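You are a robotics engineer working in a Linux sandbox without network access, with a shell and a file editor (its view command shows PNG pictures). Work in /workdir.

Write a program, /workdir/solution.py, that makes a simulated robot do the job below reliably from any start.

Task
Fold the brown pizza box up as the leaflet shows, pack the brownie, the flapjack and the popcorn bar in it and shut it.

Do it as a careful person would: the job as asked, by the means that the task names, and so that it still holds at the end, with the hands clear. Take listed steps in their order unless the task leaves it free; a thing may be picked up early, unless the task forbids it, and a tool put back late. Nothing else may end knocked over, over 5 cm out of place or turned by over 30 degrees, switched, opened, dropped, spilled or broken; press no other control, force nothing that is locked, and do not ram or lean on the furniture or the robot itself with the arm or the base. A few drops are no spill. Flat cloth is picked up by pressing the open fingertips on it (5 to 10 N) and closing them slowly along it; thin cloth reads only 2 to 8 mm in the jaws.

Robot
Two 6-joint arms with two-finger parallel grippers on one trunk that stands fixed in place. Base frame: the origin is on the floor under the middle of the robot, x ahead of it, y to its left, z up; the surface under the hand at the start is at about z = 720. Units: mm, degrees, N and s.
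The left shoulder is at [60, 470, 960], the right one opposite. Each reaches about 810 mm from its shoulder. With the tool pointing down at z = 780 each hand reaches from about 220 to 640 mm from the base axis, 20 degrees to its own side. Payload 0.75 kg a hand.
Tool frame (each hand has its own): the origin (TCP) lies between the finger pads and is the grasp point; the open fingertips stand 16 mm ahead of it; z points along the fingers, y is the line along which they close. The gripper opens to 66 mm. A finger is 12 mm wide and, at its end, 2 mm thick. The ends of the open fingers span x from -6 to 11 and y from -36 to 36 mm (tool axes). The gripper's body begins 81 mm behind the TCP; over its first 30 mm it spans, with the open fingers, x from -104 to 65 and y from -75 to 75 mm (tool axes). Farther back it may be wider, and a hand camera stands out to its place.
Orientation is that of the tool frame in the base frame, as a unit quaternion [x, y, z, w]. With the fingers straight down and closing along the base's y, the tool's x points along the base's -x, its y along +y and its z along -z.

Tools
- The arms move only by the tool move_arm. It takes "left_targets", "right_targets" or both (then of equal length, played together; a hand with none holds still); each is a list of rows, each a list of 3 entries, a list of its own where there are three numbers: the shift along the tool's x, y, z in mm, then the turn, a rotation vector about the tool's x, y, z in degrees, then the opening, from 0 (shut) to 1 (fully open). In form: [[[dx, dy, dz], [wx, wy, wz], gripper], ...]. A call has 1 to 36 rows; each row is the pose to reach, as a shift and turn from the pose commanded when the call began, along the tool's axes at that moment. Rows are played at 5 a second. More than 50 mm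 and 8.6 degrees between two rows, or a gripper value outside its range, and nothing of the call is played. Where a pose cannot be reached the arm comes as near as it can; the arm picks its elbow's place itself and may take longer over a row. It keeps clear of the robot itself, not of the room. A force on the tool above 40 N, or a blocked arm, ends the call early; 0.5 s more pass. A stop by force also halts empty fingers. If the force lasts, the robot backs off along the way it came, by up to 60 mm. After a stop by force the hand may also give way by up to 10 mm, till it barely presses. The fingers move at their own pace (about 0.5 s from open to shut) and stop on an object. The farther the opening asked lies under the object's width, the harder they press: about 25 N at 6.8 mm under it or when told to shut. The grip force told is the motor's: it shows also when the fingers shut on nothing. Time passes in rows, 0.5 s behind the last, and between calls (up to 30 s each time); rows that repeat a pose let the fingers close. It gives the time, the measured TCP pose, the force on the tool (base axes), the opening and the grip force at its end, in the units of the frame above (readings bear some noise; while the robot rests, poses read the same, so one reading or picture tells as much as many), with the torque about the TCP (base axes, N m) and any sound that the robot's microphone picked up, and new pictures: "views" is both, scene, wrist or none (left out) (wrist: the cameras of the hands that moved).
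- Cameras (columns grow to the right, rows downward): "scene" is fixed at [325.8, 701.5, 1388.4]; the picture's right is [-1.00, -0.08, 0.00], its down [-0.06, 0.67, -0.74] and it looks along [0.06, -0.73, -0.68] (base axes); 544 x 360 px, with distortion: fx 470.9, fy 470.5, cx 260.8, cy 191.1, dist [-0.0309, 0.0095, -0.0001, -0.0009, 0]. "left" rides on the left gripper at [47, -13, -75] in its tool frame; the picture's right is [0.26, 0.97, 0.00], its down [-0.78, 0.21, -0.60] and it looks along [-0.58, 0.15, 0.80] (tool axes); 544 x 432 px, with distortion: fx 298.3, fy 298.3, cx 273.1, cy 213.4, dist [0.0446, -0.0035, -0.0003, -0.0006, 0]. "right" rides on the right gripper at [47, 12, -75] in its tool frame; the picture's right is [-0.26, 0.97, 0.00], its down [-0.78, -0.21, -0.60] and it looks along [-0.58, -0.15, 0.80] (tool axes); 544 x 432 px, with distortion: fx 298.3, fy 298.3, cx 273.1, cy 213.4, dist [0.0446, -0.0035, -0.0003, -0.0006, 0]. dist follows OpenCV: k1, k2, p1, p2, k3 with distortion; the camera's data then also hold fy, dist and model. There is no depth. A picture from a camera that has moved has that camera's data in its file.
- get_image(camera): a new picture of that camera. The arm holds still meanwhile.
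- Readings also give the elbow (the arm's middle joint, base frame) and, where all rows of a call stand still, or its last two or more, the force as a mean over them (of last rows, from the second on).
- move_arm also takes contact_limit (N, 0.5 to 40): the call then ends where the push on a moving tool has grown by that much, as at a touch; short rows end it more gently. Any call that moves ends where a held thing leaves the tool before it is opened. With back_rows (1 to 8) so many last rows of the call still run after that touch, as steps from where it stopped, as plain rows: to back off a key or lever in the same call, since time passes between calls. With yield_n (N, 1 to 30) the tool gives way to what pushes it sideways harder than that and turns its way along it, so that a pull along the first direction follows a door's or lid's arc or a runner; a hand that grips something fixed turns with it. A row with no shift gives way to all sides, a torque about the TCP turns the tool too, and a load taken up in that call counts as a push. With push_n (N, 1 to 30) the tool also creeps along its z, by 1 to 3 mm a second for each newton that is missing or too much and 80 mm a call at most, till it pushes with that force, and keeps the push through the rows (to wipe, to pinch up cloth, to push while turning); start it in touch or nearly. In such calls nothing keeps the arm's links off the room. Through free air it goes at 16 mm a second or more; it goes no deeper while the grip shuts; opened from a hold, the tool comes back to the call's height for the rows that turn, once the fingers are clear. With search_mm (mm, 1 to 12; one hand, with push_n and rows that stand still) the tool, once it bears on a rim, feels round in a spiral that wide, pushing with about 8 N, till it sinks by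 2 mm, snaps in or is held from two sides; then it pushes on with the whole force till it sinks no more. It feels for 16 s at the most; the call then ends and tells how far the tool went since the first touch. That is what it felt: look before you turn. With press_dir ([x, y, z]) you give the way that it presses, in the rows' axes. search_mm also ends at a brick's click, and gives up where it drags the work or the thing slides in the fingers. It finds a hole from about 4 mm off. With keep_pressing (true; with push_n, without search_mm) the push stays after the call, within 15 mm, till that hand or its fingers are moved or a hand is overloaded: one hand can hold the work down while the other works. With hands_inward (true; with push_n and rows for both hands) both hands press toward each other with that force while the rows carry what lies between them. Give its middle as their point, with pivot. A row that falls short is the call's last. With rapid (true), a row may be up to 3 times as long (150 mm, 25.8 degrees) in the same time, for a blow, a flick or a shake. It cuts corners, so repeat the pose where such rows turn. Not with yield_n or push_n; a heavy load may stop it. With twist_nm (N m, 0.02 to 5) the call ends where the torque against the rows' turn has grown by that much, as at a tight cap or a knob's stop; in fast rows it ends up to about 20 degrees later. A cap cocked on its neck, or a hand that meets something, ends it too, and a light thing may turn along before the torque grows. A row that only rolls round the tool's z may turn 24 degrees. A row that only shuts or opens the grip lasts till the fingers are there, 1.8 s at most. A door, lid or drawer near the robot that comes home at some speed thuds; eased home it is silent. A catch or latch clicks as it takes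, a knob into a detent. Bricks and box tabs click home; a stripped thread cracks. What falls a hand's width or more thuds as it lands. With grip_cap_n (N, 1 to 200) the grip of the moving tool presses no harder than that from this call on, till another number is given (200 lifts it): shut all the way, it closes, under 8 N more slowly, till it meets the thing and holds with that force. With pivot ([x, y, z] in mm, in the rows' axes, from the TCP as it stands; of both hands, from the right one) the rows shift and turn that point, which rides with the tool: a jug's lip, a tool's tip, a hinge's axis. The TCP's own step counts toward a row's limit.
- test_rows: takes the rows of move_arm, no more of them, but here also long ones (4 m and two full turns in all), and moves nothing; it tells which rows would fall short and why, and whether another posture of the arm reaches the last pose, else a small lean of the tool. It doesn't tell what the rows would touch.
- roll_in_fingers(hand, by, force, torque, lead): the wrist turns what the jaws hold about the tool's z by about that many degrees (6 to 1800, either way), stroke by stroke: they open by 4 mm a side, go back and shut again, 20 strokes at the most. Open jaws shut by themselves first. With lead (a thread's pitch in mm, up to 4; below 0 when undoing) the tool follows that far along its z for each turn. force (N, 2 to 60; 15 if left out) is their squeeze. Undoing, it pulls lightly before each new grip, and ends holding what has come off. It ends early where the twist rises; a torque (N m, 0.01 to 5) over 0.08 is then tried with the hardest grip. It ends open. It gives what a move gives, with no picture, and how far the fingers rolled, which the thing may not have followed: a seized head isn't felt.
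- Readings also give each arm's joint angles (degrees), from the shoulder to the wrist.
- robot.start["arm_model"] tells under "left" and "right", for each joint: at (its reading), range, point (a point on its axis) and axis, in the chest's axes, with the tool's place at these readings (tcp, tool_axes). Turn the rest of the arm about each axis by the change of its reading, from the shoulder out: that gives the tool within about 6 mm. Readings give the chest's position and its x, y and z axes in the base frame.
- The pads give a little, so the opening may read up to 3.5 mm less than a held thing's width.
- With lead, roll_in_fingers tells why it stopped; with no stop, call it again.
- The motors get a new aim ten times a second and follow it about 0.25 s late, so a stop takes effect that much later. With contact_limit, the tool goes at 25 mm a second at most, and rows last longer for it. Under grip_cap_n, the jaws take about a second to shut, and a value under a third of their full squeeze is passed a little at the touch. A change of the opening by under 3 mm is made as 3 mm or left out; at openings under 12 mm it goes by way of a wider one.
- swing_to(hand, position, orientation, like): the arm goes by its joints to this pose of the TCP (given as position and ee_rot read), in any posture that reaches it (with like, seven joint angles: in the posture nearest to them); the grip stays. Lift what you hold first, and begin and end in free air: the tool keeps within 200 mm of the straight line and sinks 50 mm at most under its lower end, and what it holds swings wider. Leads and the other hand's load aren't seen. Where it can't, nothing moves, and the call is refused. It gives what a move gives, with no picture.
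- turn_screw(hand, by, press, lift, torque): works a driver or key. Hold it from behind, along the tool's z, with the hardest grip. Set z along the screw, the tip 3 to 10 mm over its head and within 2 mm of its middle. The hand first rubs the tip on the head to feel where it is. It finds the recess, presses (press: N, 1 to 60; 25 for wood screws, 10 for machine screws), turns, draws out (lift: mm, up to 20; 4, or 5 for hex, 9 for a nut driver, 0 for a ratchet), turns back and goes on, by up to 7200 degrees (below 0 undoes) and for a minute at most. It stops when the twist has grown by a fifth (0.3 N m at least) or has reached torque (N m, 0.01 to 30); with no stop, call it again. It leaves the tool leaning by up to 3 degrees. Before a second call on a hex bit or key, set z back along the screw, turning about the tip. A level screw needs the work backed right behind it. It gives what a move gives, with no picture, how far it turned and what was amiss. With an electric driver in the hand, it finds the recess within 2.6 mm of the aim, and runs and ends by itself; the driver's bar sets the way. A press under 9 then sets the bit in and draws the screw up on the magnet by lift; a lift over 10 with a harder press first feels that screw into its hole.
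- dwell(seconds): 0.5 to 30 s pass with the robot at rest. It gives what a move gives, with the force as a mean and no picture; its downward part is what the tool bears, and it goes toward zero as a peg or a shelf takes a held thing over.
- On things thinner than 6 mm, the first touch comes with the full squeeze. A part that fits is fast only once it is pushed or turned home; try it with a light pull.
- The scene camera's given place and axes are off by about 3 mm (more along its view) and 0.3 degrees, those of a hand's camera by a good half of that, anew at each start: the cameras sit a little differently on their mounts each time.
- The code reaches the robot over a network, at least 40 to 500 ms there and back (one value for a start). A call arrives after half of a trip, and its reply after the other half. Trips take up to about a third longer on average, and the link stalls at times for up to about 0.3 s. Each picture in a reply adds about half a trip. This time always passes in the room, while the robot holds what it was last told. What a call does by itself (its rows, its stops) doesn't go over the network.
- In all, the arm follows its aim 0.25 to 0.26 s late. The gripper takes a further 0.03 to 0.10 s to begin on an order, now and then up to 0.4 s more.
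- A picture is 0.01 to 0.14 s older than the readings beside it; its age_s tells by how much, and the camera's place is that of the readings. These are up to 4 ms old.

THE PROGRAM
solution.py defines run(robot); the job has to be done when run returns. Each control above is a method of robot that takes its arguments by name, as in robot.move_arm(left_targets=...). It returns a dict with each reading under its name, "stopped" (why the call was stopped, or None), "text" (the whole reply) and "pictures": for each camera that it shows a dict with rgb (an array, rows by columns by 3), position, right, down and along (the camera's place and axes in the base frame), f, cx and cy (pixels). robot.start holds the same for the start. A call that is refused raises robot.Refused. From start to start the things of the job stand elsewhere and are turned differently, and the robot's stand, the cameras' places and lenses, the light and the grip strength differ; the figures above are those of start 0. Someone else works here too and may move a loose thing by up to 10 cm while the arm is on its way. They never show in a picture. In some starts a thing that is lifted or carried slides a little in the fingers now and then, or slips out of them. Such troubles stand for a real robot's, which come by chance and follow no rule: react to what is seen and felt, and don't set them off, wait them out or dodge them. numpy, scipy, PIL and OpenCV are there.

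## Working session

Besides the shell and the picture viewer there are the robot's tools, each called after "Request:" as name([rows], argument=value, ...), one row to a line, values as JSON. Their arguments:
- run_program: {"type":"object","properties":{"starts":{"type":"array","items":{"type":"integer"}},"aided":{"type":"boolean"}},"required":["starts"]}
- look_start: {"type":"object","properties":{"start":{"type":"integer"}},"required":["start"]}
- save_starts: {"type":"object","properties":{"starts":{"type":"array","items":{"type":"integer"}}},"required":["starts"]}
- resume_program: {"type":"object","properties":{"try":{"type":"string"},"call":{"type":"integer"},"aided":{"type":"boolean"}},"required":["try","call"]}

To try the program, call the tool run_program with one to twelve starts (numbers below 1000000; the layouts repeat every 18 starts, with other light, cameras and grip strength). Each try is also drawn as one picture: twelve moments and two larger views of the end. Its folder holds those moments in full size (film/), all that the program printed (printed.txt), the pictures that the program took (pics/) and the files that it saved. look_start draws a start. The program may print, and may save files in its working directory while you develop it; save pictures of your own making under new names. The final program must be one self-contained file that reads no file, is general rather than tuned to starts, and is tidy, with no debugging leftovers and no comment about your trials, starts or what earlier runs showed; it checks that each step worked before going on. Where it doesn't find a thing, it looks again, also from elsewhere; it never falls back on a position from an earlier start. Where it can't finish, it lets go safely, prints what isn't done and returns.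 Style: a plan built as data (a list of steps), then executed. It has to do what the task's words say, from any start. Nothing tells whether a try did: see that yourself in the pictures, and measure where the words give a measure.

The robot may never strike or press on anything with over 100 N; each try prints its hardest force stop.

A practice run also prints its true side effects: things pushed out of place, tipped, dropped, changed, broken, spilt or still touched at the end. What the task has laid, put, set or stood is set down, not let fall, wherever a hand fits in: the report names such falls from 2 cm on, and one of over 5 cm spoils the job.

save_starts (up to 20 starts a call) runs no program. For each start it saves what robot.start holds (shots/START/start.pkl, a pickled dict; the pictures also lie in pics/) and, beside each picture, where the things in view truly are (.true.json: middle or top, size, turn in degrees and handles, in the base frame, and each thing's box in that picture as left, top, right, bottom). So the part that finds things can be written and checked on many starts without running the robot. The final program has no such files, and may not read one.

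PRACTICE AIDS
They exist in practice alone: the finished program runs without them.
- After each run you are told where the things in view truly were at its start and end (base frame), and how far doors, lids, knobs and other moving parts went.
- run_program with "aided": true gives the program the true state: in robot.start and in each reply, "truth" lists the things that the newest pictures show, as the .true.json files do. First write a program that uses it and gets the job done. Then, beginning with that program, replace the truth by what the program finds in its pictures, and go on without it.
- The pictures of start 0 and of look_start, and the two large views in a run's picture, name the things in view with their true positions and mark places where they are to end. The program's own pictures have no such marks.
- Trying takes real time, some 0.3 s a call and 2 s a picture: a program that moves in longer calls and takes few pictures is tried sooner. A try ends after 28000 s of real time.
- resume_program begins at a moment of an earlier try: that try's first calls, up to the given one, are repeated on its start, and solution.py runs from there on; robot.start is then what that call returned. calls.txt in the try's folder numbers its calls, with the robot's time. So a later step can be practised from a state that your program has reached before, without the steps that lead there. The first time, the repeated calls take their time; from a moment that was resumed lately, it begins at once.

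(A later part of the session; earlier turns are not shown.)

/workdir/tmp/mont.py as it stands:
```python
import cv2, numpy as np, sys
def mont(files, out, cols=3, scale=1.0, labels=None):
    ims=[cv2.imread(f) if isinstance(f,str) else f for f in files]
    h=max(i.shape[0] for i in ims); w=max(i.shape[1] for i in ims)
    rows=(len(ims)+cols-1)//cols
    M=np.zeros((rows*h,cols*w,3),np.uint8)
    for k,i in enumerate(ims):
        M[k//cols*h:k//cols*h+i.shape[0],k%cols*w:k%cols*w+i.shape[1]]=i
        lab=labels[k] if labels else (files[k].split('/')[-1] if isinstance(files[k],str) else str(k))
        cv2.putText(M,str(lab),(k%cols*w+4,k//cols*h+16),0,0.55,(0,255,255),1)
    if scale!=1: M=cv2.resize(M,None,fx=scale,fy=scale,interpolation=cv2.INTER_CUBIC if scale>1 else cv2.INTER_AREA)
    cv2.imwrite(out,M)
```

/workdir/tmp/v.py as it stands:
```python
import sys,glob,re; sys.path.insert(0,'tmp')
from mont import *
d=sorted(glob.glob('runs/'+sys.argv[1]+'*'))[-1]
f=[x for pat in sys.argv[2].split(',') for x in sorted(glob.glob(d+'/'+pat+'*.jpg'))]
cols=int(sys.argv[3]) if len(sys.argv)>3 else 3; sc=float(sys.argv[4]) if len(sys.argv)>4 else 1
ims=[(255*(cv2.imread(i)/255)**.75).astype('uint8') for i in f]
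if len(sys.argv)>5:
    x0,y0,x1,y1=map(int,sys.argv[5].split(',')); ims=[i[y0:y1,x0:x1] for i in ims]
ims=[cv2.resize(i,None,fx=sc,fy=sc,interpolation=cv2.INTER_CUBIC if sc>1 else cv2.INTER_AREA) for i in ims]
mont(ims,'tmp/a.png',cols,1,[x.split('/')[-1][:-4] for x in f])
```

```bash
cd /workdir; sed -n '/^class Pack/,$p' src/p7_fold.py; cat src/p4b_things.py
```

```text
class Pack(Manoeuvre):
    """The left hand takes a bar gently by its long sides and sets it down across the box."""
    tries, away = 12, 2
    GRIP, OPEN, TIP_HEIGHT, LIFT = 4.0, 56.0, 10.0, 68.0
    SLANTS, PITCHES = (0, 10, -10, 16, -16, 21, -21), (0, 15, -15, 25, -25, 36, -36)

    def __init__(self, name, v):
        self.name, self.v, self.bar, self.grasp, self.foot = name, v, None, None, None

    def done(self, job):
        """The bar is to lie in its place; the more tries that takes, the farther off it may be."""
        self.bar = job.bars[self.name]
        return bool(np.all(abs(job.box.to_box(self.bar.top)[:, :2] - (0, self.v)) < (76, 43 - self.tries)))

    def aim(self, job, hands):
        job.find_bar(self.name)

    def choices(self, box):
        for slant, roll, pitch, take, put in product(self.SLANTS, (0, 10, 18), self.PITCHES, (0, 180), (0, 180)):
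            if roll == 0 or self.v > 0:
                yield "left", (hand_rot(90, pitch), turn(X, slant) @ turn(Z, take), turn(X, roll) @ turn(Z, put))

    @classmethod
    def taking(cls, bar, rot):
        """The hand above the bar, and with its jaws around it."""
        around = Pose.at(bar, max(cls.TIP_HEIGHT, 4 + cls.OPEN / 2 * abs(rot[2, 1])) * Z, rot, cls.OPEN)
        return [around.but(80 * Z, opening=FULL_OPEN), around]

    def poses(self, box, rot, take, put):
        foot = vec(0, self.v, CARD + BAR[1] / 2 * abs(put[2, 1]))
        down = Pose.at(box, foot + self.TIP_HEIGHT * put[:, 2], put @ rot, 0)
        return [*self.taking(self.bar, take @ rot), down.but(self.LIFT * Z), down]

    def perform(self, job, hand, how):
        rig = job.rig
        above, around, over, _ = self.poses(job.box, *how)
        rig.move({hand: [around.but(23 * Z)]}, pace=15, hold=2, free=True)
        there = self.tries < 8 or self.bar.still_there(rig.tracker.prepare(*rig.views(hand)))
        if not (there and self.gets_around(rig, around)):
            rig.move({hand: [above]}, pace=15, free=True)
            return
        self.grasp = Pose.at(self.bar, self.TIP_HEIGHT * Z, how[1] @ how[0], 0)
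        self.foot = (self.bar.top - BAR * Z - self.grasp.pos) @ self.grasp.rot
        rig.move({hand: [self.grasp]}, hold=8, grip_cap_n=self.GRIP)
        self.carry(rig, over)
        held = over.pos + block((-75, 75), (-24, 24), (-8, 36)) @ over.rot.T
        if not rig.tracker.locate(rig.views(*HANDS, screens=[held]), {}, 3) and self.tries > 7:
            raise Trouble("the box is no longer where it was")
        self.set_down(rig, self.poses(job.box, *how)[-1])
        job.look([hand, "scene"], {})
        job.find_bar(self.name, sure=0.4)

    def gets_around(self, rig, around):
        """Sinks in short steps; stops where a finger is felt to land on something."""
        free = rig.reply["left_wrist_force"][2]
        for height in range(15, -1, -3):
            rig.move({"left": [around.but(height * Z)]}, pace=8, hold=2)
            if rig.reply["left_wrist_force"][2] > free + 7 - self.tries / 3:
                return False
        return True

    def holds(self, rig):
        """Whether the jaws have the bar, which is taken to have come as far as the hand."""
        now = rig.measured("left")
        self.bar.put(vec(*(now.pos + now.rot @ TIP)[:2], bearing(now.rot[:, 0])))
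        return 15 < now.opening < self.OPEN - 6

    def carry(self, rig, goal):
        arm = rig.arms["left"]
        up = arm.pose.but(Z * max(goal.pos[2] - arm.pose.pos[2], 0))
        high = [raised("left", pose, self.LIFT - (self.foot @ pose.rot[2]).min()) for pose in arm.swing(up, goal)]
        for way in ([arm.pose.but(10 * Z)], [up] + high):
            rig.move({"left": way}, pace=18, free=len(way) > 1, carrying=True)
            if not self.holds(rig):
                raise Trouble(f"the jaws do not hold the {self.name}")

    def set_down(self, rig, down):
        rig.move({"left": [down.but(20 * Z)]}, pace=12, free=True, carrying=True)
        rig.move({"left": [down, down.but(push=-1.5 * Z)]}, pace=6)
        self.holds(rig)
        self.grasp, loose = None, down.but(opening=max(rig.measured("left").opening, BAR[1]) + 6)
        out = loose.but(-50 * loose.rot[:, 2])
        rig.move({"left": [loose] * 5 + [out, raised("left", out, 125).but(opening=FULL_OPEN)]}, pace=12, free=True)

    def recover(self, job):
        """A bar that is still in the jaws goes back to where it lay."""
        if self.grasp and self.holds(job.rig):
            with suppress(Trouble):
                self.carry(job.rig, self.grasp.but(self.LIFT * Z))
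                self.set_down(job.rig, self.grasp)
        self.grasp = None
        super().recover(job)
        job.find_bar(self.name)


class Nudge(Manoeuvre):
    """Both fingertips push a bar that the hand cannot take sideways, to where it can."""
    tries, away, wants_room, least_ease = 4, 3, False, 0.05

    def __init__(self, name):
        self.name, self.bar, self.shifts = name, None, []

    def ease(self, job, shift):
        bar, obstacles, best = copy(self.bar), job.obstacles(job.box, self), 0
        bar.put(bar.place + shift * bar.axes[:, 1])
        for slant, pitch, closing in product(Pack.SLANTS, Pack.PITCHES, (90, -90)):
            if best < 1:
                poses = Pack.taking(bar, turn(X, slant) @ hand_rot(closing, pitch))
                best = max(best, job.room.ease(job.rig.arms["left"], poses, *obstacles, least=best))
        return best

    def done(self, job):
        self.bar = job.bars[self.name]
        if self.ease(job, 0) > 0.6:
            return True
        self.shifts = [1.4 * shift for shift in (12, -12, 25, -25, 45, -45, 70, -70) if self.ease(job, shift) > 0.6]
        return False

    def aim(self, job, hands):
        job.find_bar(self.name)

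    def choices(self, box):
        return (("left", how) for how in product(self.shifts, (0, 20, 35, 42, 46, 50, 55), (0, 180)))

    def poses(self, box, shift, lean, closing):
        sign = np.sign(shift)
        before, after = (Pose.at(self.bar, vec(0, way - sign * (BAR[1] / 2 + 5 + 0.2 * angle), 16),
                                 hand_rot(closing, angle, sign * 90), FULL_OPEN)
                         for way, angle in ((-3 * sign, lean), (shift, 0.7 * lean)))
        return [before.but(60 * Z), before, after]

    def perform(self, job, hand, how):
        _, before, after = self.poses(job.box, *how)
        job.rig.move({hand: [before]}, pace=12, free=True)
        job.rig.move({hand: [after, after.toward(before, 0.15)]}, pace=6)
        self.bar.put(self.bar.place + how[0] * self.bar.axes[:, 1])
        job.rig.move({hand: [raised(hand, job.rig.arms[hand].pose, 110)]}, pace=15, free=True)
        job.find_bar(self.name)


# ------------------------------------------ the bars, the tray, the leaflet

BAR, BAR_FOOT = vec(118, 38, 24), 3.5
BAR_COLOURS = {"brownie": (4.1, 0.10, 0.0), "flapjack": (4.7, 0.21, 0.47), "popcorn bar": (5.0, 0.03, 0.22)}
BAR_NAMES = tuple(BAR_COLOURS)


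def rectangle(length, width, height):
    return block((-0.5, 0.5), (-0.5, 0.5), [1])[[0, 1, 3, 2]] * (length, width, height)


def rim(corners):
    return list(zip(corners, np.roll(corners, -1, 0)))


class Pattern:
    """How a thing on the table is known: by straight lines, and by what a view measures at some spots."""

    def __init__(self, lines, spots):
        knots = [np.linspace(a, b, int(np.sqrt(np.linalg.norm(b - a) / 7)) + 1) for a, b in lines]
        self.lines = np.array([pair for line in knots for pair in zip(line, line[1:])])
        self.spots, self.size = spots, np.linalg.norm(self.lines[..., :2], axis=-1).max()

    def scores(self, views, places, slack):
        signs = self.spots + [(partial(View.evidence, slack=slack), self.lines)] * (slack < 8)
        return sum(place_scores(partial(measure, view), points, places) for view in views for measure, points in signs)

    def find(self, views, middle, reach, swing, count=4):
        """Likely places within so many mm and degrees of `middle`, best first, each with its score."""
        step, found = max(reach / 22, 5), []
        places = places_around(middle, reach, swing, step, np.degrees(1.3 * step / self.size))
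        for place in best_apart(places, self.scores(views, places, step), (1, 1, np.radians(self.size)), 3 * step, count):
            for fine in (step / 2.5, step / 6):
                angle = np.degrees(fine / self.size)
                places = places_around(place, 4 * fine, 3.5 * angle, fine, angle)
                scores = self.scores(views, places, fine)
                place = places[scores.argmax()]
            found.append((place, scores.max() / len(self.lines)))
        return sorted(found, key=lambda item: -item[1])

    def outline_support(self, view, place):
        """From 0 to 1: how surely the view shows all the lines of the thing in this place."""
        points = placed(np.linspace(self.lines[:, 0], self.lines[:, 1], 9, axis=1), place)
        pixels = view.project(np.stack([points, points], 1))
        shown = view.sample(view.clear, pixels[:, 0, ::4]).all(1)
        normals = stroke_normals(pixels)[:, None, None]
        peaks = np.max([view.peaks(pixels + off * normals, np.zeros(len(points), bool), 2) for off in (-2, 0, 2)], 0)
        return peaks[shown].sum() / max(shown.sum(), 0.8 * len(shown))


def on_leaflet(*points):
    """Points given across and up the leaflet's leaning page, in the frame of its stand."""
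    return np.array([(across, up * sin(30) - 92, up * cos(30) + 3) for across, up in points])


BAR_TOP = rectangle(*BAR) + BAR_FOOT * Z
BAR_SPOTS = block((-48, -16, 16, 48), (-9, 9), BAR_TOP[:1, 2])
BAR_FACE = block(range(-54, 55, 6), range(-14, 15, 4), BAR_TOP[:1, 2])
ON_TRAY = dict(zip(BAR_NAMES, (-70 * Y, 0 * Y, 70 * Y)))
TRAY_RIM = rectangle(160, 220, 7)
TRAY = Pattern(rim(TRAY_RIM) + [line for shift in ON_TRAY.values() for line in rim(BAR_TOP + shift)],
               [(partial(View.likeness, colour=BAR_COLOURS[name], spread=0.1), BAR_SPOTS[[0, 3, 4, 7]] + shift)
                for name, shift in ON_TRAY.items()]
               + [(partial(View.contrast, mix=(0.2, 0, 2)),
                   np.array([(spot + ON_TRAY[name], (spot + ON_TRAY[name] + beside) * (1, 1, 0.7)) for name in BAR_NAMES[1:]
                             for spot in block((-42, 42), [0], BAR_TOP[:1, 2])
                             for beside in (35 * Y, -35 * Y, 0.7 * spot * X)]))])
PAGE = on_leaflet((-210, -4), (210, -4), (210, 305), (-210, 305))
DRAWINGS = [*product((-152, -51, 48, 152), (138, 220)), (-154, 52), (-26, 48), (126, 44)]
LEAFLET = Pattern(rim(PAGE) + [on_leaflet((-203, up), (203, up)) for up in (94, 183, 273)]
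                  + [on_leaflet((across, 94), (across, 273)) for across in (-102, 0, 102)],
                  [(partial(View.contrast, mix=(-2, 6, 5)),
                    np.array([on_leaflet(middle, np.add(middle, beside)) for middle in DRAWINGS
                              for beside in product((-46, 46), (-28, 28))]))])


def placed(points, place):
    return vec(*place[:2], TABLE_Z) + points @ turn(Z, place[2]).T


class Bar:
    """A bar's frame: the origin in the middle of its foot, the first axis along it."""

    def __init__(self, place, usual_colour, views):
        """Learns the bar's colour from these views."""
        self.put(place)
        pixels = [view.project(placed(BAR_SPOTS, place)) for view in views]
        colours = np.vstack([view.sample(view.colours, at / 2)[view.sample(view.clear, at) > 0]
                             for view, at in zip(views, pixels)] + [usual_colour])
        self.likeness = partial(View.likeness, colour=tuple(np.median(colours, 0)), spread=0.1)
        self.pattern = Pattern(rim(BAR_TOP), [(self.likeness, BAR_SPOTS)])

    def put(self, place):
        self.place, self.origin, self.axes = place, placed(BAR_FOOT * Z, place), turn(Z, place[2])
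        self.top = placed(BAR_TOP, place)

    def to_base(self, point):
        return self.origin + np.asarray(point, float) @ self.axes.T

    def sureness(self, view, place):
        return (self.pattern.outline_support(view, place)
                * min(0.5 + self.likeness(view, placed(BAR_SPOTS, place)).mean(), 1))

    def locate(self, view, reach, sure):
        """Finds the bar within `reach` mm of where it was; tells whether it did."""
        found = [(self.sureness(view, place), score, place)
                 for place, score in self.pattern.find([view], self.place, reach, 90)]
        sureness, _, place = max(found, key=lambda item: item[0] + item[1] / 2)
        if sureness > sure:
            self.put(place)
        return sureness > sure

    def still_there(self, view):
        """Whether a view from close by shows the bar's colour where the bar was."""
        places = places_around(self.place, 42, 0, 2, 1)
        scores = place_scores(partial(self.likeness, view), BAR_FACE, places) / len(BAR_FACE)
        shift = (places[scores.argmax()] - self.place) @ self.axes
        return scores.max() > 0.03 and abs(shift[0]) < 22 and abs(shift[1]) < 9
```

```bash
cd /workdir; python3 tmp/v.py 036_start107 'left_613,left_615,left_617,left_619,left_622,left_641,left_643,left_645,left_666,left_668,left_670,left_672,left_674,left_676,left_679,left_681' 4 0.75; sed -n '/^ *61[0-9] /,/^ *62[4] /p' runs/036_start107/log.txt | cut -c1-260 | head -40; grep -n -i 'tray\|brownie\|flapjack\|popcorn' runs/036_start107/printed.txt | head
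```

```text
610 t0 s11 get   
      110 EST [337.  -94.2 162.4] front=90 top=83 inner=83 back=28 lid=1 flap=82 NS=89 NFE=83 NBE=90 NW=97 FS=92 FFE=88 FBE=89 FW=88 sup 0.96/32 0.6s
== 602 Carry [337. -94. 162.] 
== 602 Pack  [  -6. -178.]
611 t1634 s11 mov r17: e[-1.5 -1.1  3. ] F[-7. -3.  2.] T0.08 g66.0/0.0   
612 t1638 s11 mov l14: e[ 2.  -0.8 -7.1] F[ 6. -6.  3.] T0.01 g66.0/0.0   
613 t0 s11 get   
== bar 613 30 False [397.1  73.9 -46.3] [0. 0. 0.] 0.02
614 t1641 s11 mov l10: e[-1.3 -0.6  2.8] F[ 1. -1. -4.] T-0.04 g66.0/0.2   
615 t0 s11 get   
bar 615 170 True [397.1  73.9 -46.3] [-5.9 18.   1.2] 0.97
== 610 Pack  [   5. -194.]
616 t1645 s11 mov l10: e[ 0.7  0.9 -1.3] F[-2.  2.  3.] T-0.06 g66.0/0.0   
617 t0 s11 get   
== bar 617 30 False [391.2  92.  -45.1] [0. 0. 0.] 0.43
618 t1648 s11 mov l10: e[-0.4 -1.2 -0.5] F[-1.  0. -4.] T-0.04 g66.0/0.0   
619 t0 s11 get   
bar 619 170 True [391.2  92.  -45.1] [ 4.4 -4.4 -0.5] 0.95
620 t1651 s11 mov l10: e[ 0.8  0.2 -1. ] F[-2.  1.  2.] T-0.02 g66.0/0.1   
621 t1653 s11 mov l6: e[-0.4  0.4  0. ] F[ 6. -4.  3.] T-0.04 g55.8/0.1   
622 t0 s11 get   
623 t1655 s11 mov l4: e[-0.5  0.1  0.5] F[ 5. -3.  4.] T-0.06 g55.8/0.1   
624 t1656 s11 mov l3: e[-0.3 -0.  -0.1] F[ 5. -4.  5.] T-0.05 g55.8/0.1   
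```

View /workdir/tmp/a.png

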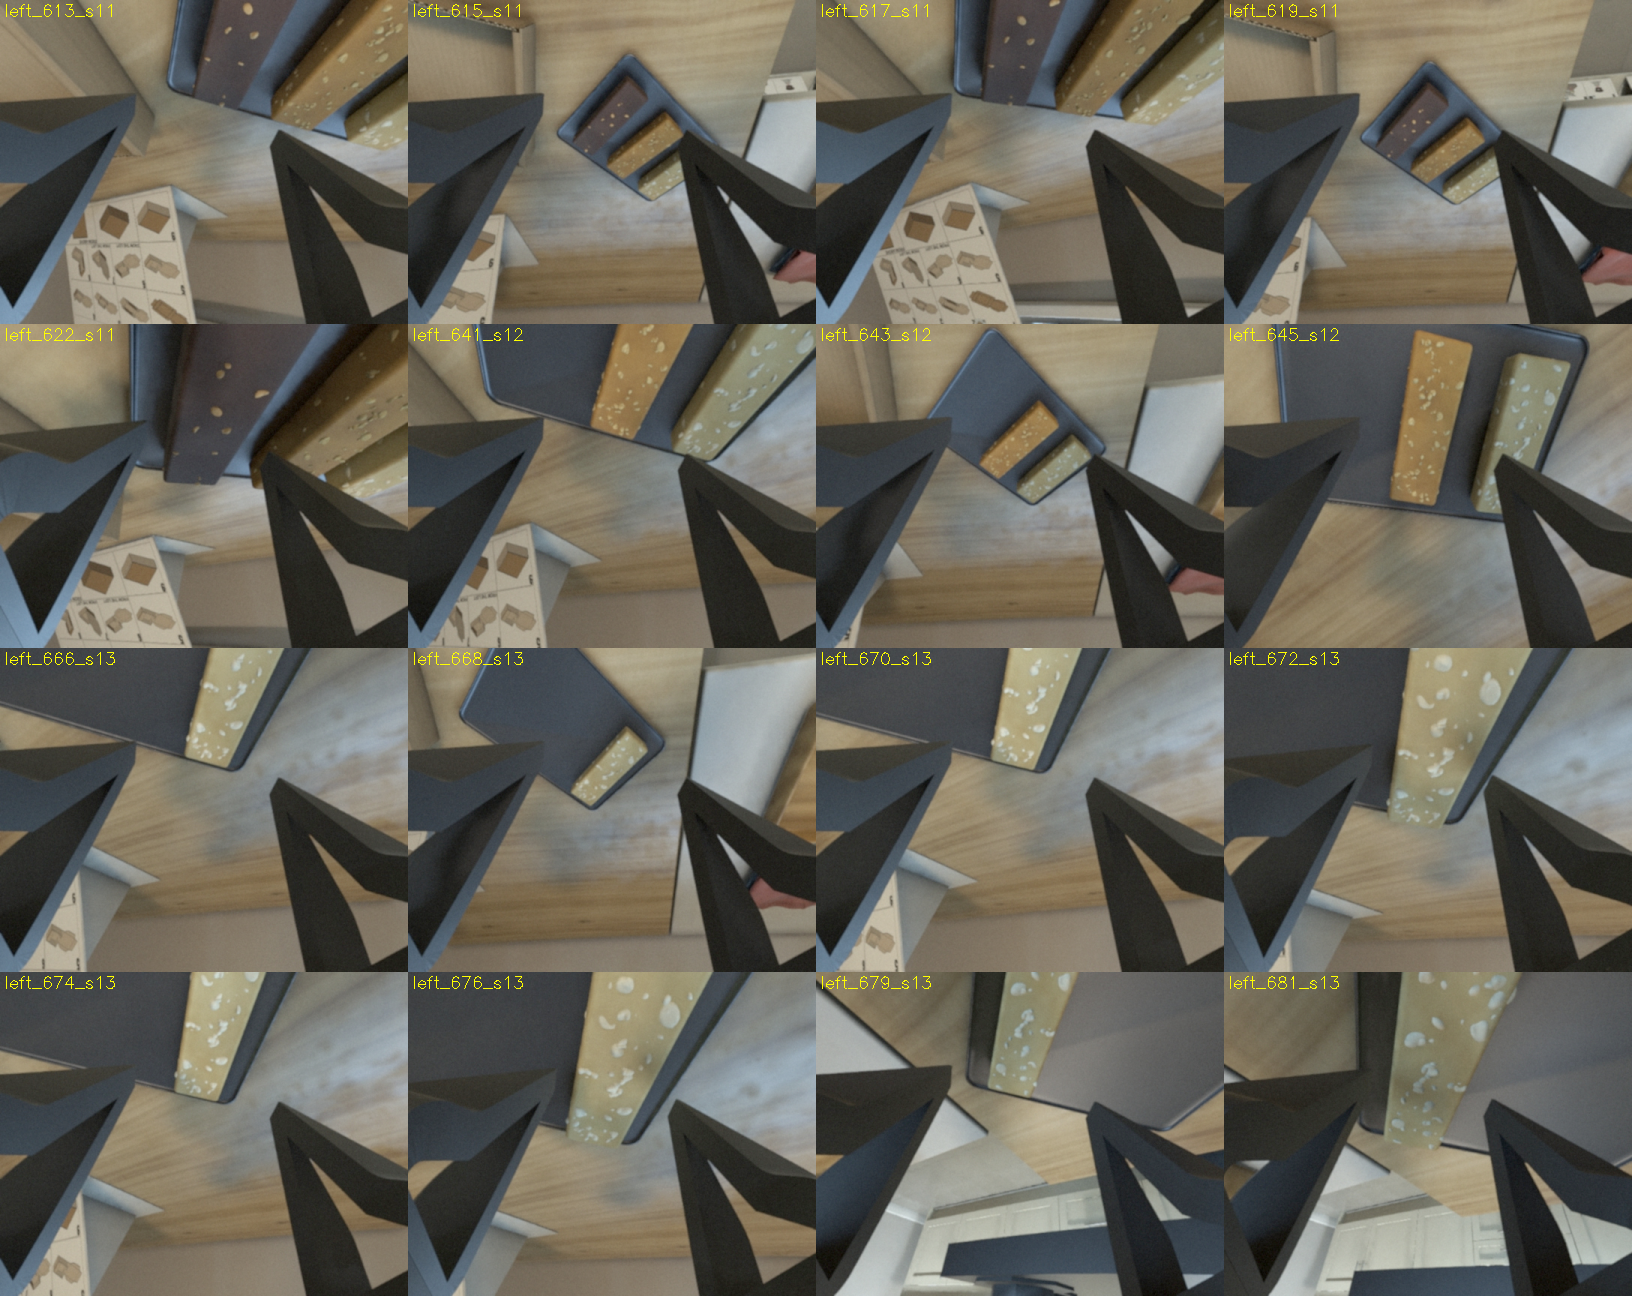

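```bash
cd /workdir; cat src/p1_kin.py src/p2_box.py src/p5_rig.py src/p6_plan.py
```

```text
"""Folds the pizza box, packs the three bars and shuts the lid.

Lengths are in mm, forces in N; angles are in degrees, joint angles in radians.
"""
import re
from collections import namedtuple
from contextlib import suppress
from copy import copy
from functools import partial
from itertools import compress, islice, product

import cv2
import numpy as np
from scipy.linalg import block_diag
from scipy.spatial import ConvexHull, cKDTree
from scipy.spatial.transform import Rotation

TABLE_Z = 720.0
HANDS = ("left", "right")
CAMERAS = (*HANDS, "scene")


# ---------------------------------------------------------------- geometry

def vec(*values):
    return np.array(values, float)


def unit(v):
    return v / np.maximum(np.linalg.norm(v, axis=-1, keepdims=True), 1e-9)


def sin(angle):
    return np.sin(np.radians(angle))


def cos(angle):
    return np.cos(np.radians(angle))


def bearing(v):
    return np.degrees(np.arctan2(v[1], v[0]))


def spin(rotvec):
    """Rotation matrix of a rotation vector in radians."""
    return cv2.Rodrigues(np.asarray(rotvec, float))[0]


def turn(axis, angle):
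    return spin(np.radians(angle) * np.asarray(axis, float))


def rotvec(matrix):
    return Rotation.from_matrix(matrix).as_rotvec()


X, Y, Z = np.eye(3)


# -------------------------------------------------------------- kinematics

SHOULDER = {"left": vec(60, 470, 960), "right": vec(60, -470, 960)}
UPPER_ARM, FOREARM, HAND_LENGTH = vec(59.55, 0, 300), 300.0, 199.75
JOINT_SIGNS = {"left": vec(-1, 1, 1, -1, 1, -1), "right": np.ones(6)}
JOINT_LOW = np.radians([-170, -98, 24, -170, 8, -171])
JOINT_HIGH = np.radians([170, 69.7, 168, 170, 122, 171])
FULL_OPEN = 66.0


def chain(hand, q):
    """Tool position and rotation, and a point and an axis for each joint."""
    waist = spin(Z * q[0])
    fore = waist @ spin(Y * (q[1] + q[2]))
    rolled = fore @ spin(Z * q[3])
    rot = rolled @ spin(Y * q[4]) @ spin(Z * q[5])
    shoulder = SHOULDER[hand]
    elbow = shoulder + waist @ spin(Y * q[1]) @ UPPER_ARM
    wrist = elbow + FOREARM * fore[:, 2]
    points = np.array([shoulder, shoulder, elbow, wrist, wrist, wrist])
    axes = np.array([Z, waist[:, 1], waist[:, 1], fore[:, 2], rolled[:, 1], rot[:, 2]])
    return wrist + HAND_LENGTH * rot[:, 2], rot, points, axes


def forward(hand, q):
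    return chain(hand, q)[:2]


def jacobian(hand, q, point=(0, 0, 0)):
    pos, rot, points, axes = chain(hand, q)
    return np.vstack([np.cross(axes, pos + rot @ point - points).T, axes.T])


def inverse(hand, pos, rot):
    """Joint angles, with the elbow up, for one pose or many; a pose beyond reach gives a stretched arm."""
    x, y, z = (pos - HAND_LENGTH * rot[..., 2] - SHOULDER[hand]).T
    upper, crank = np.linalg.norm(UPPER_ARM), np.arctan2(UPPER_ARM[0], UPPER_ARM[2])
    bend = np.arccos(np.clip((x * x + y * y + z * z - upper ** 2 - FOREARM ** 2) / (2 * upper * FOREARM), -1, 1))
    waist = np.arctan2(y, x)
    pitch = np.arctan2(np.hypot(x, y), z) + bend - np.arctan2(FOREARM * np.sin(bend), upper + FOREARM * np.cos(bend))
    ahead, left, up = np.moveaxis(rot, (-2, -1), (0, 1))
    ahead, left = np.cos(waist) * ahead + np.sin(waist) * left, np.cos(waist) * left - np.sin(waist) * ahead
    under, along = np.cos(pitch) * ahead - np.sin(pitch) * up, np.sin(pitch) * ahead + np.cos(pitch) * up
    return vec(waist, pitch - bend - crank, bend + crank, np.arctan2(left[2], under[2]),
               np.arccos(np.clip(along[2], -1, 1)), np.arctan2(along[1], -along[0])).T


def read_joints(reply, hand):
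    """The joint readings, sharpened with the finer reading of the tool's pose."""
    q = np.radians(np.delete(reply[hand + "_joint angles"], 2)) * JOINT_SIGNS[hand]
    pos, rot = forward(hand, q)
    read_rot = Rotation.from_quat(reply[hand + "_ee_rot"]).as_matrix()
    noise = np.repeat([0.1, 7e-4], 3)
    error = np.r_[reply[hand + "_position"] - pos, rotvec(read_rot @ rot.T)] / noise
    jac = jacobian(hand, q) / noise[:, None]
    return q + np.linalg.solve(jac.T @ jac + np.eye(6) / 6e-4 ** 2, jac.T @ error)


# ----------------------------------------------------------- the box's shape
# Box frame: origin on the table under the middle of the bottom, u across the
# box, v toward the lid, z up. "near" is the side at +u, "far" the one at -u.

CARD = 3.0
SIDE_U, EAR_V, WALL_V, WALL = 86.5, 88.2, 91.6, 49.2
LID_V, FLAP_V, WING_U, INNER_EDGE = 140.9, 313.8, 82.5, -192.7


def mirrored(half):
    return half + [(-u, v) for u, v in half[::-1]]


def panel_table():
    """Name, parent and outline of each panel; the outline's last side is its hinge."""
    rows = [
        ("bottom", None, mirrored([(SIDE_U, -WALL_V), (SIDE_U, WALL_V)])),
        ("front", "bottom", mirrored([(SIDE_U, -WALL_V), (SIDE_U, -140.6)])),
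        ("top", "front", mirrored([(83.0, -140.6), (83.0, -147.5)])),
        ("inner", "top", mirrored([(82.5, -147.5), (82.5, INNER_EDGE)])),
        ("back", "bottom", mirrored([(SIDE_U, WALL_V), (SIDE_U, LID_V)])),
        ("lid", "back", mirrored([(WING_U, LID_V), (WING_U, FLAP_V)])),
        ("flap", "lid", mirrored([(76.0, FLAP_V), (66.0, 352.5)])),
    ]
    for side, sign in (("near", 1), ("far", -1)):
        for name, parent, outline in (
                (" side", "bottom", [(SIDE_U, -EAR_V), (135.7, -EAR_V), (135.7, EAR_V), (SIDE_U, EAR_V)]),
                (" front ear", side + " side", [(88.8, -EAR_V), (88.8, -147), (123, -147), (134, -127), (134, -EAR_V)]),
                (" back ear", side + " side", [(88.8, EAR_V), (88.8, 143.6), (123, 143.6), (134, 124), (134, EAR_V)]),
                (" wing", "lid", [(WING_U, 145), (100, 157), (112, 172), (121, 191), (121, 296), (WING_U, 310)])):
            rows.append((side + name, parent, [(sign * u, v) for u, v in outline]))
    return rows


class Panel:
    def __init__(self, name, parent, outline):
        self.name, self.parent = name, parent
        self.corners = np.array([(u, v, CARD / 2) for u, v in outline])
        outward = unit(np.cross(np.roll(self.corners, -1, 0) - self.corners, Z))
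        self.outward = outward * np.sign(outward[0] @ (self.corners[0] - self.corners.mean(0)))
        self.axis = np.cross(Z, self.outward[-1])


PANELS = [Panel(*row) for row in panel_table()]
INDEX = {panel.name: i for i, panel in enumerate(PANELS)}
PARENT = np.array([INDEX.get(panel.parent, 0) for panel in PANELS])
CARRIES = np.linalg.matrix_power(np.eye(len(PANELS)) + np.eye(len(PANELS))[PARENT].T, 3) > 0
SLOTS = [((sign * 30, v), (sign * 66, v), out) for sign in (1, -1) for v, out in ((-87.0, Y), (-82.2, -Y))]


class Box:
    """The box's place (x, y, yaw) followed by the angle of each hinge."""
    SIZE = 2 + len(PANELS)

    def __init__(self, state):
        self.state = np.array(state, float)
        self.yaw = self.state[2]
        self.origin, self.axes = vec(*self.state[:2], TABLE_Z), turn(Z, self.yaw)
        rots, shifts = [self.axes], [self.origin]
        for panel, parent, angle in zip(PANELS[1:], PARENT[1:], self.state[3:]):
            rots.append(rots[parent] @ turn(panel.axis, angle))
            shifts.append(shifts[parent] + (rots[parent] - rots[-1]) @ panel.corners[0])
        self.rots, self.shifts = np.array(rots), np.array(shifts)

    def __getitem__(self, name):
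        return self.state[2 + INDEX[name]]

    def folded(self, angles):
        state = self.state.copy()
        for name, angle in angles.items():
            state[2 + INDEX[name]] = angle
        return Box(state)

    def to_base(self, point):
        return self.origin + np.asarray(point, float) @ self.axes.T

    def to_box(self, point):
        return (point - self.origin) @ self.axes

    def on_panel(self, name, u, v, above=0.0):
        """Where the blank's point (u, v) now lies, in the box frame."""
        i = INDEX[name]
        return self.to_box(self.rots[i] @ vec(u, v, CARD / 2 + above) + self.shifts[i])

    def corners(self, name):
        i = INDEX[name]
        return PANELS[i].corners @ self.rots[i].T + self.shifts[i]

    def hides(self, eye, points, panels=(True,) * len(PANELS)):
        """Which of the points lie behind one of these panels, seen from the eye."""
        hidden = np.zeros(len(points), bool)
        distance = np.linalg.norm(points - eye, axis=1)
        for panel, rot, shift in compress(zip(PANELS, self.rots, self.shifts), panels):
            start, ends = (eye - shift) @ rot, (points - shift) @ rot
            share = (CARD / 2 - start[2]) / (ends[:, 2] - start[2] + 1e-9)
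            hits = start + share[:, None] * (ends - start)
            inside = (((hits[:, None] - panel.corners) * panel.outward).sum(2) < 1.0).all(1)
            hidden |= inside & (share > 0) & ((1 - share) * distance > 0) & (abs(ends[:, 2] - CARD / 2) > CARD)
        return hidden


class Strokes:
    """The box's cut edges and creases, divided into short straight strokes."""
    LENGTH, SAMPLES = 17.0, 9

    def __init__(self):
        sides = [(0, vec(*a, CARD / 2), vec(*b, CARD / 2), out, False) for a, b, out in SLOTS]
        for i, panel in enumerate(PANELS):
            children = [child for child in PANELS if child.parent == panel.name]
            for k, (a, b, out) in enumerate(zip(panel.corners, np.roll(panel.corners, -1, 0), panel.outward)):
                if not any(child.outward[-1] @ out < -0.999 for child in children):
                    sides.append((i, a, b, out, k == len(panel.corners) - 1))
        rows = []
        for i, a, b, out, crease in sides:
            count = round(np.linalg.norm(b - a) / self.LENGTH)
            for k in range(count):
                shares = (k + np.linspace(0.08, 0.92, self.SAMPLES)) / count
                rows.append((i, a + shares[:, None] * (b - a), out, crease))
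        self.panel, self.points, self.outward, self.crease = map(np.array, zip(*rows))

    def seen_from(self, box, eye):
        """Both rims of each stroke in its panel's frame, and which strokes show as dark lines."""
        sight = np.einsum("nij,ni->nj", box.rots[self.panel], eye - box.shifts[self.panel]) - self.points.mean(1)
        face = np.sign(sight[:, 2])
        cut_shows = ((sight * self.outward).sum(1) > 0) & ~self.crease
        bend = np.r_[0, box.state[3:]][self.panel]
        inset = np.where(self.crease & (face > 0), np.tan(np.radians(np.clip(bend, 0, 120)) / 2), 0)
        upper = self.points + (CARD / 2 * (face[:, None] * Z - inset[:, None] * self.outward))[:, None]
        lower = upper - (CARD * face * cut_shows)[:, None, None] * Z
        return np.stack([upper, lower], 1), self.crease & (abs(bend) < 25)

    def place(self, box, rims, chosen):
        panel = self.panel[chosen]
        return np.einsum("nij,nabj->nabi", box.rots[panel], rims[chosen]) + box.shifts[panel][:, None, None]


STROKES = Strokes()


# ---------------------------------------------------------- moving the arms

JOINT_FRICTION = np.radians([0.22, 0.65, 0.45, 0.15, 0.15, 0.35])
JOINT_STIFFNESS = vec(85, 360, 290, 85, 50, 10.4) * 1000
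FRICTION_TORQUE = vec(0.6, 2.0, 2.8, 0, 0, 0) * 1000
MOST_ROWS, MOST_READ_FORCE = 36, 30.0


class Trouble(Exception):
    """A move or a step did not go as planned."""


class Pose:
    """A true pose of a tool, the opening of its jaws and the force that it is to exert."""

    def __init__(self, pos, rot, opening, push=(0, 0, 0)):
        self.pos, self.rot, self.opening, self.push = pos, rot, opening, np.asarray(push, float)

    @staticmethod
    def at(box, tip, rot, opening, push=(0, 0, 0)):
        """The pose with the point between the fingertips at `tip`; all is given in the box frame."""
        return Pose(box.to_base(tip - rot @ TIP), box.axes @ rot, opening, box.axes @ push)

    def but(self, shift=(0, 0, 0), opening=None, push=None):
        return Pose(self.pos + shift, self.rot, self.opening if opening is None else opening,
                    self.push if push is None else push)

    def toward(self, other, share):
        return Pose(self.pos + share * (other.pos - self.pos), self.rot @ spin(share * rotvec(self.rot.T @ other.rot)),
                    self.opening + share * (other.opening - self.opening), self.push + share * (other.push - self.push))

    def rows_to(self, other, pace):
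        angle = np.degrees(np.linalg.norm(rotvec(self.rot.T @ other.rot)))
        return int(max(np.linalg.norm(other.pos - self.pos) / pace, angle / min(2 + pace / 4, 6.5),
                       np.linalg.norm(other.push - self.push) / 5)) + 1


class Arm:
    """Turns true poses into commands, allowing for reading errors, friction and the joints' softness."""

    def __init__(self, hand, tracker, reply):
        self.hand, self.tracker, self.most_force = hand, tracker, MOST_READ_FORCE
        self.droop = np.radians([0, 1.0, 0, 0, 0.2, 0])
        self.restart(reply, FULL_OPEN, None)

    def measured(self, reply):
        true = self.tracker.true_joints(self.hand, read_joints(reply, self.hand))
        return Pose(*forward(self.hand, true), reply[self.hand + "_grip_width"])

    def restart(self, reply, opening, command):
        """Takes the arm as it stands. A stop leaves it adrift, with a command that is known only roughly."""
        self.joints, self.sense, self.adrift = read_joints(reply, self.hand), np.zeros(6), command is None
        self.command = command or forward(self.hand, self.joints - self.droop)
        self.pose = self.measured(reply).but(opening=opening)

    def stopped(self, reply, why):
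        if "force" in why and self.hand in why:
            self.most_force = max(self.most_force - 2, 22)
        self.restart(reply, self.pose.opening, None)

    def readings_for(self, pose):
        return inverse(self.hand, pose.pos, pose.rot) - self.tracker.true_joints(self.hand, 0)

    def reaches(self, pose):
        """A joint that stands beyond its limit already may stay about there."""
        now, joints = self.readings_for(self.pose), self.readings_for(pose)
        return bool(np.all(joints > np.minimum(JOINT_LOW, now) - 0.01)
                    and np.all(joints < np.maximum(JOINT_HIGH, now) + 0.01))

    def attainable(self, path):
        """The path with the hand rolled back wherever the last joint would pass its limit."""
        rolls = np.unwrap([self.readings_for(pose)[5] for pose in path])
        backs = np.clip(rolls, min(JOINT_LOW[5], rolls[0]), max(JOINT_HIGH[5], rolls[0])) - rolls
        return [Pose(pose.pos, pose.rot @ spin(back * Z), pose.opening, pose.push) for pose, back in zip(path, backs)]

    def leeway(self, poses):
        """Degrees to the nearest limit of a joint along these poses."""
        pos, rot = np.array([pose.pos for pose in poses]), np.array([pose.rot for pose in poses])
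        q = inverse(self.hand, pos.reshape(-1, 3), rot.reshape(-1, 3, 3)).reshape(*pos.shape[:-1], 6)
        q = np.unwrap(q - self.tracker.true_joints(self.hand, 0), axis=0)
        return np.degrees(np.minimum(q - JOINT_LOW, JOINT_HIGH - q).min((0, -1)))

    def swing(self, start, goal):
        """The way to the goal along which all joints turn evenly."""
        a, b = (inverse(self.hand, pose.pos, pose.rot) for pose in (start, goal))
        shares = np.linspace(0, 1, int(np.degrees(abs(b - a).max()) / 12) + 2)[1:]
        return [Pose(*forward(self.hand, a + share * (b - a)), goal.opening) for share in shares]

    def rows(self, poses):
        start, axes = self.command
        rows = []
        for self.pose in poses:
            joints = self.readings_for(self.pose)
            self.sense = np.clip(self.sense + (joints - self.joints) / np.radians(0.15), -1, 1)
            self.joints = joints
            levers, push = jacobian(self.hand, joints, TIP)[:3].T, self.pose.push
            drag = np.linalg.pinv(levers) @ (self.sense * FRICTION_TORQUE)
            while np.linalg.norm(push + drag) > self.most_force and np.linalg.norm(push) > 10:
                push = 0.95 * push
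            give = levers @ push / JOINT_STIFFNESS
            pos, rot = self.command = forward(self.hand, joints - self.droop + self.sense * JOINT_FRICTION + give)
            rows.append([((pos - start) @ axes).tolist(), np.degrees(rotvec(axes.T @ rot)).tolist(),
                         float(np.clip(self.pose.opening / FULL_OPEN, 0, 1))])
        return rows

    def learn(self, reply):
        """Called at rest in free air: what the joints still lack is asked for from now on."""
        self.droop += 0.8 * (read_joints(reply, self.hand) - self.joints)


class Rig:
    """Both arms and the cameras."""

    def __init__(self, robot):
        self.robot, self.reply, self.clicks, self.bars = robot, robot.start, 0, {}
        self.tracker = Tracker({hand: measure_mount(View(hand, robot.start)) for hand in HANDS})
        self.arms = {hand: Arm(hand, self.tracker, robot.start) for hand in HANDS}

    def measured(self, hand):
        return self.arms[hand].measured(self.reply)

    def move(self, paths, pace=30.0, hold=0, free=False, carrying=False, checked=True, **options):
        """Plays a list of poses for each hand; the k-th poses of both are reached together."""
        poses = {hand: [self.arms[hand].pose] for hand in paths}
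        for k in range(max(map(len, paths.values()))):
            legs = {hand: (poses[hand][-1], path[min(k, len(path) - 1)]) for hand, path in paths.items()}
            count = max(a.rows_to(b, pace) for a, b in legs.values())
            for hand, (a, b) in legs.items():
                poses[hand] += [a.toward(b, (i + 1) / count) for i in range(count)]
        poses = {hand: self.arms[hand].attainable(path + path[-1:] * hold)[1:] for hand, path in poses.items()}
        for hand, path in poses.items():
            if checked and not all(map(self.arms[hand].reaches, path)):
                raise Trouble(f"the {hand} arm does not reach")
        while any(poses.values()):
            targets = {hand + "_targets": self.arms[hand].rows(path[:MOST_ROWS]) for hand, path in poses.items()}
            try:
                self.reply = self.robot.move_arm(**targets, **options)
            except self.robot.Refused as refusal:
                self.reply = {**self.reply, "stopped": str(refusal), "text": ""}
            self.clicks += self.reply["text"].count("click")
            stop = self.reply["stopped"] or ""
            if stop or "short" in self.reply["text"]:
                for arm in self.arms.values():
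                    arm.stopped(self.reply, stop)
                if carrying or "left the tool" not in stop:
                    raise Trouble(f"a move was cut short ({stop})")
            row = re.search(r"row (\d+)", stop)
            poses = {hand: path[int(row[1]) if row else MOST_ROWS:] for hand, path in poses.items()}
        for arm in (self.arms[hand] for hand in paths if free):
            if arm.adrift:
                self.swing(arm.hand, *arm.command)
            elif not arm.pose.push.any():
                arm.learn(self.reply)

    def swing(self, hand, pos, rot):
        """Rows count from the last command, so this gives the arm one that is known exactly."""
        try:
            self.reply = self.robot.swing_to(hand=hand, position=pos.tolist(),
                                             orientation=Rotation.from_matrix(rot).as_quat().tolist())
        except self.robot.Refused as refusal:
            raise Trouble(f"the {hand} arm cannot swing there") from refusal
        self.arms[hand].restart(self.reply, self.arms[hand].pose.opening, (pos, rot))

    def views(self, *cameras, screens=()):
        """These cameras' pictures, from the last reply if it has them."""
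        replies = [self.reply if name in self.reply.get("pictures", {}) else self.robot.get_image(camera=name)
                   for name in cameras]
        screens = [*screens, *(np.vstack([bar.top, bar.top - BAR * Z]) for bar in self.bars.values())]
        return [self.tracker.prepare(View(name, {**self.reply, **reply}), screens)
                for name, reply in zip(cameras, replies)]


# ------------------------------------------------- keeping clear of things

def fill(corners, step):
    """Points spread over a flat convex polygon and along its rim."""
    rim = np.vstack([np.linspace(a, b, int(np.linalg.norm(b - a) / step) + 1, endpoint=False)
                     for a, b in zip(corners, np.roll(corners, -1, 0))])
    middle = rim.mean(0)
    rings = int(np.linalg.norm(rim - middle, axis=1).min() / (1.5 * step))
    return np.vstack([rim] + [middle + (k + 0.5) / (rings + 0.5) * (rim[::2] - middle) for k in range(rings)])


def wires(shape, step=20.0):
    """Points along the lines that join a shape's corners."""
    return np.vstack([np.linspace(a, b, int(np.linalg.norm(b - a) / step) + 2)
                      for i, a in enumerate(shape) for b in shape[:i] if np.isclose(a, b).sum() == 2] + [shape])


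PANEL_POINTS = [fill(panel.corners, 15) for panel in PANELS]
BODY_BLOCKS = np.array([(shape.min(0), shape.max(0)) for shape in hand_shapes(0)[2:]])
BODY_POINTS = np.unique(np.vstack([wires(shape) for shape in hand_shapes(0)[2:]]), axis=0)
FINGER_FACES = np.unique(ConvexHull(finger_shape(1, 0)).equations.round(4), axis=0)
PLATFORM = np.vstack([fill(np.array([(x, y, 833) for x, y in ((130, -560), (186, -560), (186, 560), (130, 560))]), 18),
                      [(184, y, 812) for y in range(-560, 561, 16) if abs(y) > 150]])


def box_points(box):
    return np.vstack([points @ rot.T + shift for points, rot, shift in zip(PANEL_POINTS, box.rots, box.shifts)])


def arm_points(hand, pose):
    _, _, joints, axes = chain(hand, inverse(hand, pose.pos, pose.rot))
    around = 40 * np.array([axes[1], np.cross(axes[1], axes[3])])
    forearm = np.linspace(joints[2], joints[3], 8)[:, None] + np.vstack([around, -around])
    local = np.vstack([BODY_POINTS, *hand_shapes(pose.opening)[:2]])
    return np.vstack([pose.pos + local @ pose.rot.T, *forearm])


def clearance(hand, pose, points, fingers=True):
    """The distance, up to 60 mm, between the points and the arm in this pose."""
    local = (points - pose.pos) @ pose.rot
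    local = local[(abs(local - (-23, 0, -100)) < (150, 136, 176)).all(1)]
    outside = np.maximum(np.maximum(BODY_BLOCKS[:, :1] - local, local - BODY_BLOCKS[:, 1:]), 0)
    gap = np.sqrt((outside ** 2).sum(2).min(initial=3600))
    if fingers:
        local[:, 1] = abs(local[:, 1]) - pose.opening / 2
        gap = (local @ FINGER_FACES[:, :3].T + FINGER_FACES[:, 3]).max(1).min(initial=gap)
    elbow, wrist = chain(hand, inverse(hand, pose.pos, pose.rot))[2][2:4]
    high = points[points[:, 2] > wrist[2] - 100] - wrist
    along = np.clip(high @ (elbow - wrist) / FOREARM ** 2, 0, 1)
    return (np.linalg.norm(high - along[:, None] * (elbow - wrist), axis=1) - 45).min(initial=gap)


def some(poses):
    return poses[:2] + poses[:1:-max(len(poses) // 7, 1)][::-1]


class Room:
    """What stands around the box: points to keep the arms from, and the table that it takes up."""

    def __init__(self, surfaces, blank):
        """The table is trusted only a little beyond where the blank lay on it."""
        self.points, self.last_y = np.vstack([PLATFORM, *surfaces]), box_points(blank)[:, 1].min() - 10
        self.least_x = np.clip(335, blank.origin[0] - 90, blank.origin[0] - 20)
        fence = np.linspace((0, self.last_y - 110, 0), (900, self.last_y - 110, 0), 90)
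        self.taken, self.spared = cKDTree(np.vstack([fence, *surfaces])[:, :2]), 0

    def make_do(self):
        """Where the table is cramped, the box may come nearer to other things."""
        self.spared = min(self.spared + 5, 20)

    def gaps(self, box, places):
        """How far the box would lie from other things in each of these places; below zero it overlaps them."""
        outline = np.vstack([box.corners(panel.name) for panel in PANELS])
        outline = box.to_box(outline[ConvexHull(outline[:, :2]).vertices])
        outline -= self.spared * np.sign(outline)
        faces, area, gaps = ConvexHull(outline[:, :2]).equations, fill(outline, 20)[:, :2], []
        for x, y, yaw in places:
            axes = turn(Z, yaw)[:2, :2]
            outside = ((self.taken.data - (x, y)) @ (axes @ faces[:, :2].T) + faces[:, 2]).max(1).min()
            gaps.append(self.taken.query(area @ axes.T + (x, y))[0].min() if 3 < outside < 30 else outside)
        return np.array(gaps)

    def ease(self, arm, poses, solid, card, other=(), least=-np.inf):
        """How freely the arm takes these poses; from 1 on it has all the room that it should have."""
        ease = arm.leeway(poses) / 6
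        for pose in some(poses):
            if ease <= least:
                break
            ease = min(ease, clearance(arm.hand, pose, solid) / 10, (pose.pos[1] - self.last_y) / 10,
                       clearance(arm.hand, pose, card, fingers=False) / 6,
                       ((BODY_POINTS @ pose.rot[2]).min() + pose.pos[2] - TABLE_Z) / 10,
                       clearance(arm.hand, pose, other) / 30 if len(other) else ease)
        return ease


def raised(hand, pose, height):
    """The pose lifted to at least this height, and drawn in if that takes it beyond reach."""
    pose = pose.but(Z * max(TABLE_Z + height - pose.pos[2], 0), push=(0, 0, 0))
    while inverse(hand, pose.pos, pose.rot)[2] < JOINT_LOW[2] + np.radians(5):
        pose = pose.but(5 * unit(SHOULDER[hand] - pose.pos) * (1, 1, 0))
    return pose


def route(arm, goal, points):
    """A way through free air to the goal, or None."""
    ends = np.array([arm.pose.pos, goal.pos])
    needed = np.array([clearance(arm.hand, pose, points) for pose in (arm.pose, goal)]) - 4
    for height in (0, 120, 180, 250, 330):
        start, end = (arm.attainable([pose, raised(arm.hand, pose, height)])[1] for pose in (arm.pose, goal))
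        for stops in ([start, end], [start, parked(arm.hand), end]):
            way = [start] + [pose for a, b in zip(stops, stops[1:]) for pose in arm.swing(a, b)] + [goal]
            poses = arm.attainable([arm.pose] + [a.toward(b, share) for a, b in zip([arm.pose] + way, way)
                                                 for share in np.linspace(0, 1, a.rows_to(b, 25) + 1)[1:]])[1:]
            if all(arm.reaches(pose) and clearance(arm.hand, pose, points)
                   > min(25, *(needed + 0.2 * np.maximum(np.linalg.norm(ends - pose.pos, axis=1) - 60, 0)))
                   for pose in poses):
                return way
    return None


def hand_rot(closing, lean=0.0, toward=0.0):
    """Fingers down and closing along one bearing, the hand then leaning toward another."""
    y = vec(cos(closing), sin(closing), 0)
    return turn(vec(-sin(toward), cos(toward), 0), lean) @ np.column_stack([np.cross(Z, y), y, -Z])


def parked(hand):
    if hand == "left":
        return Pose(vec(310, 300, 960), hand_rot(15), FULL_OPEN)
    return Pose(vec(330, -480, 1000), hand_rot(165), FULL_OPEN)
```

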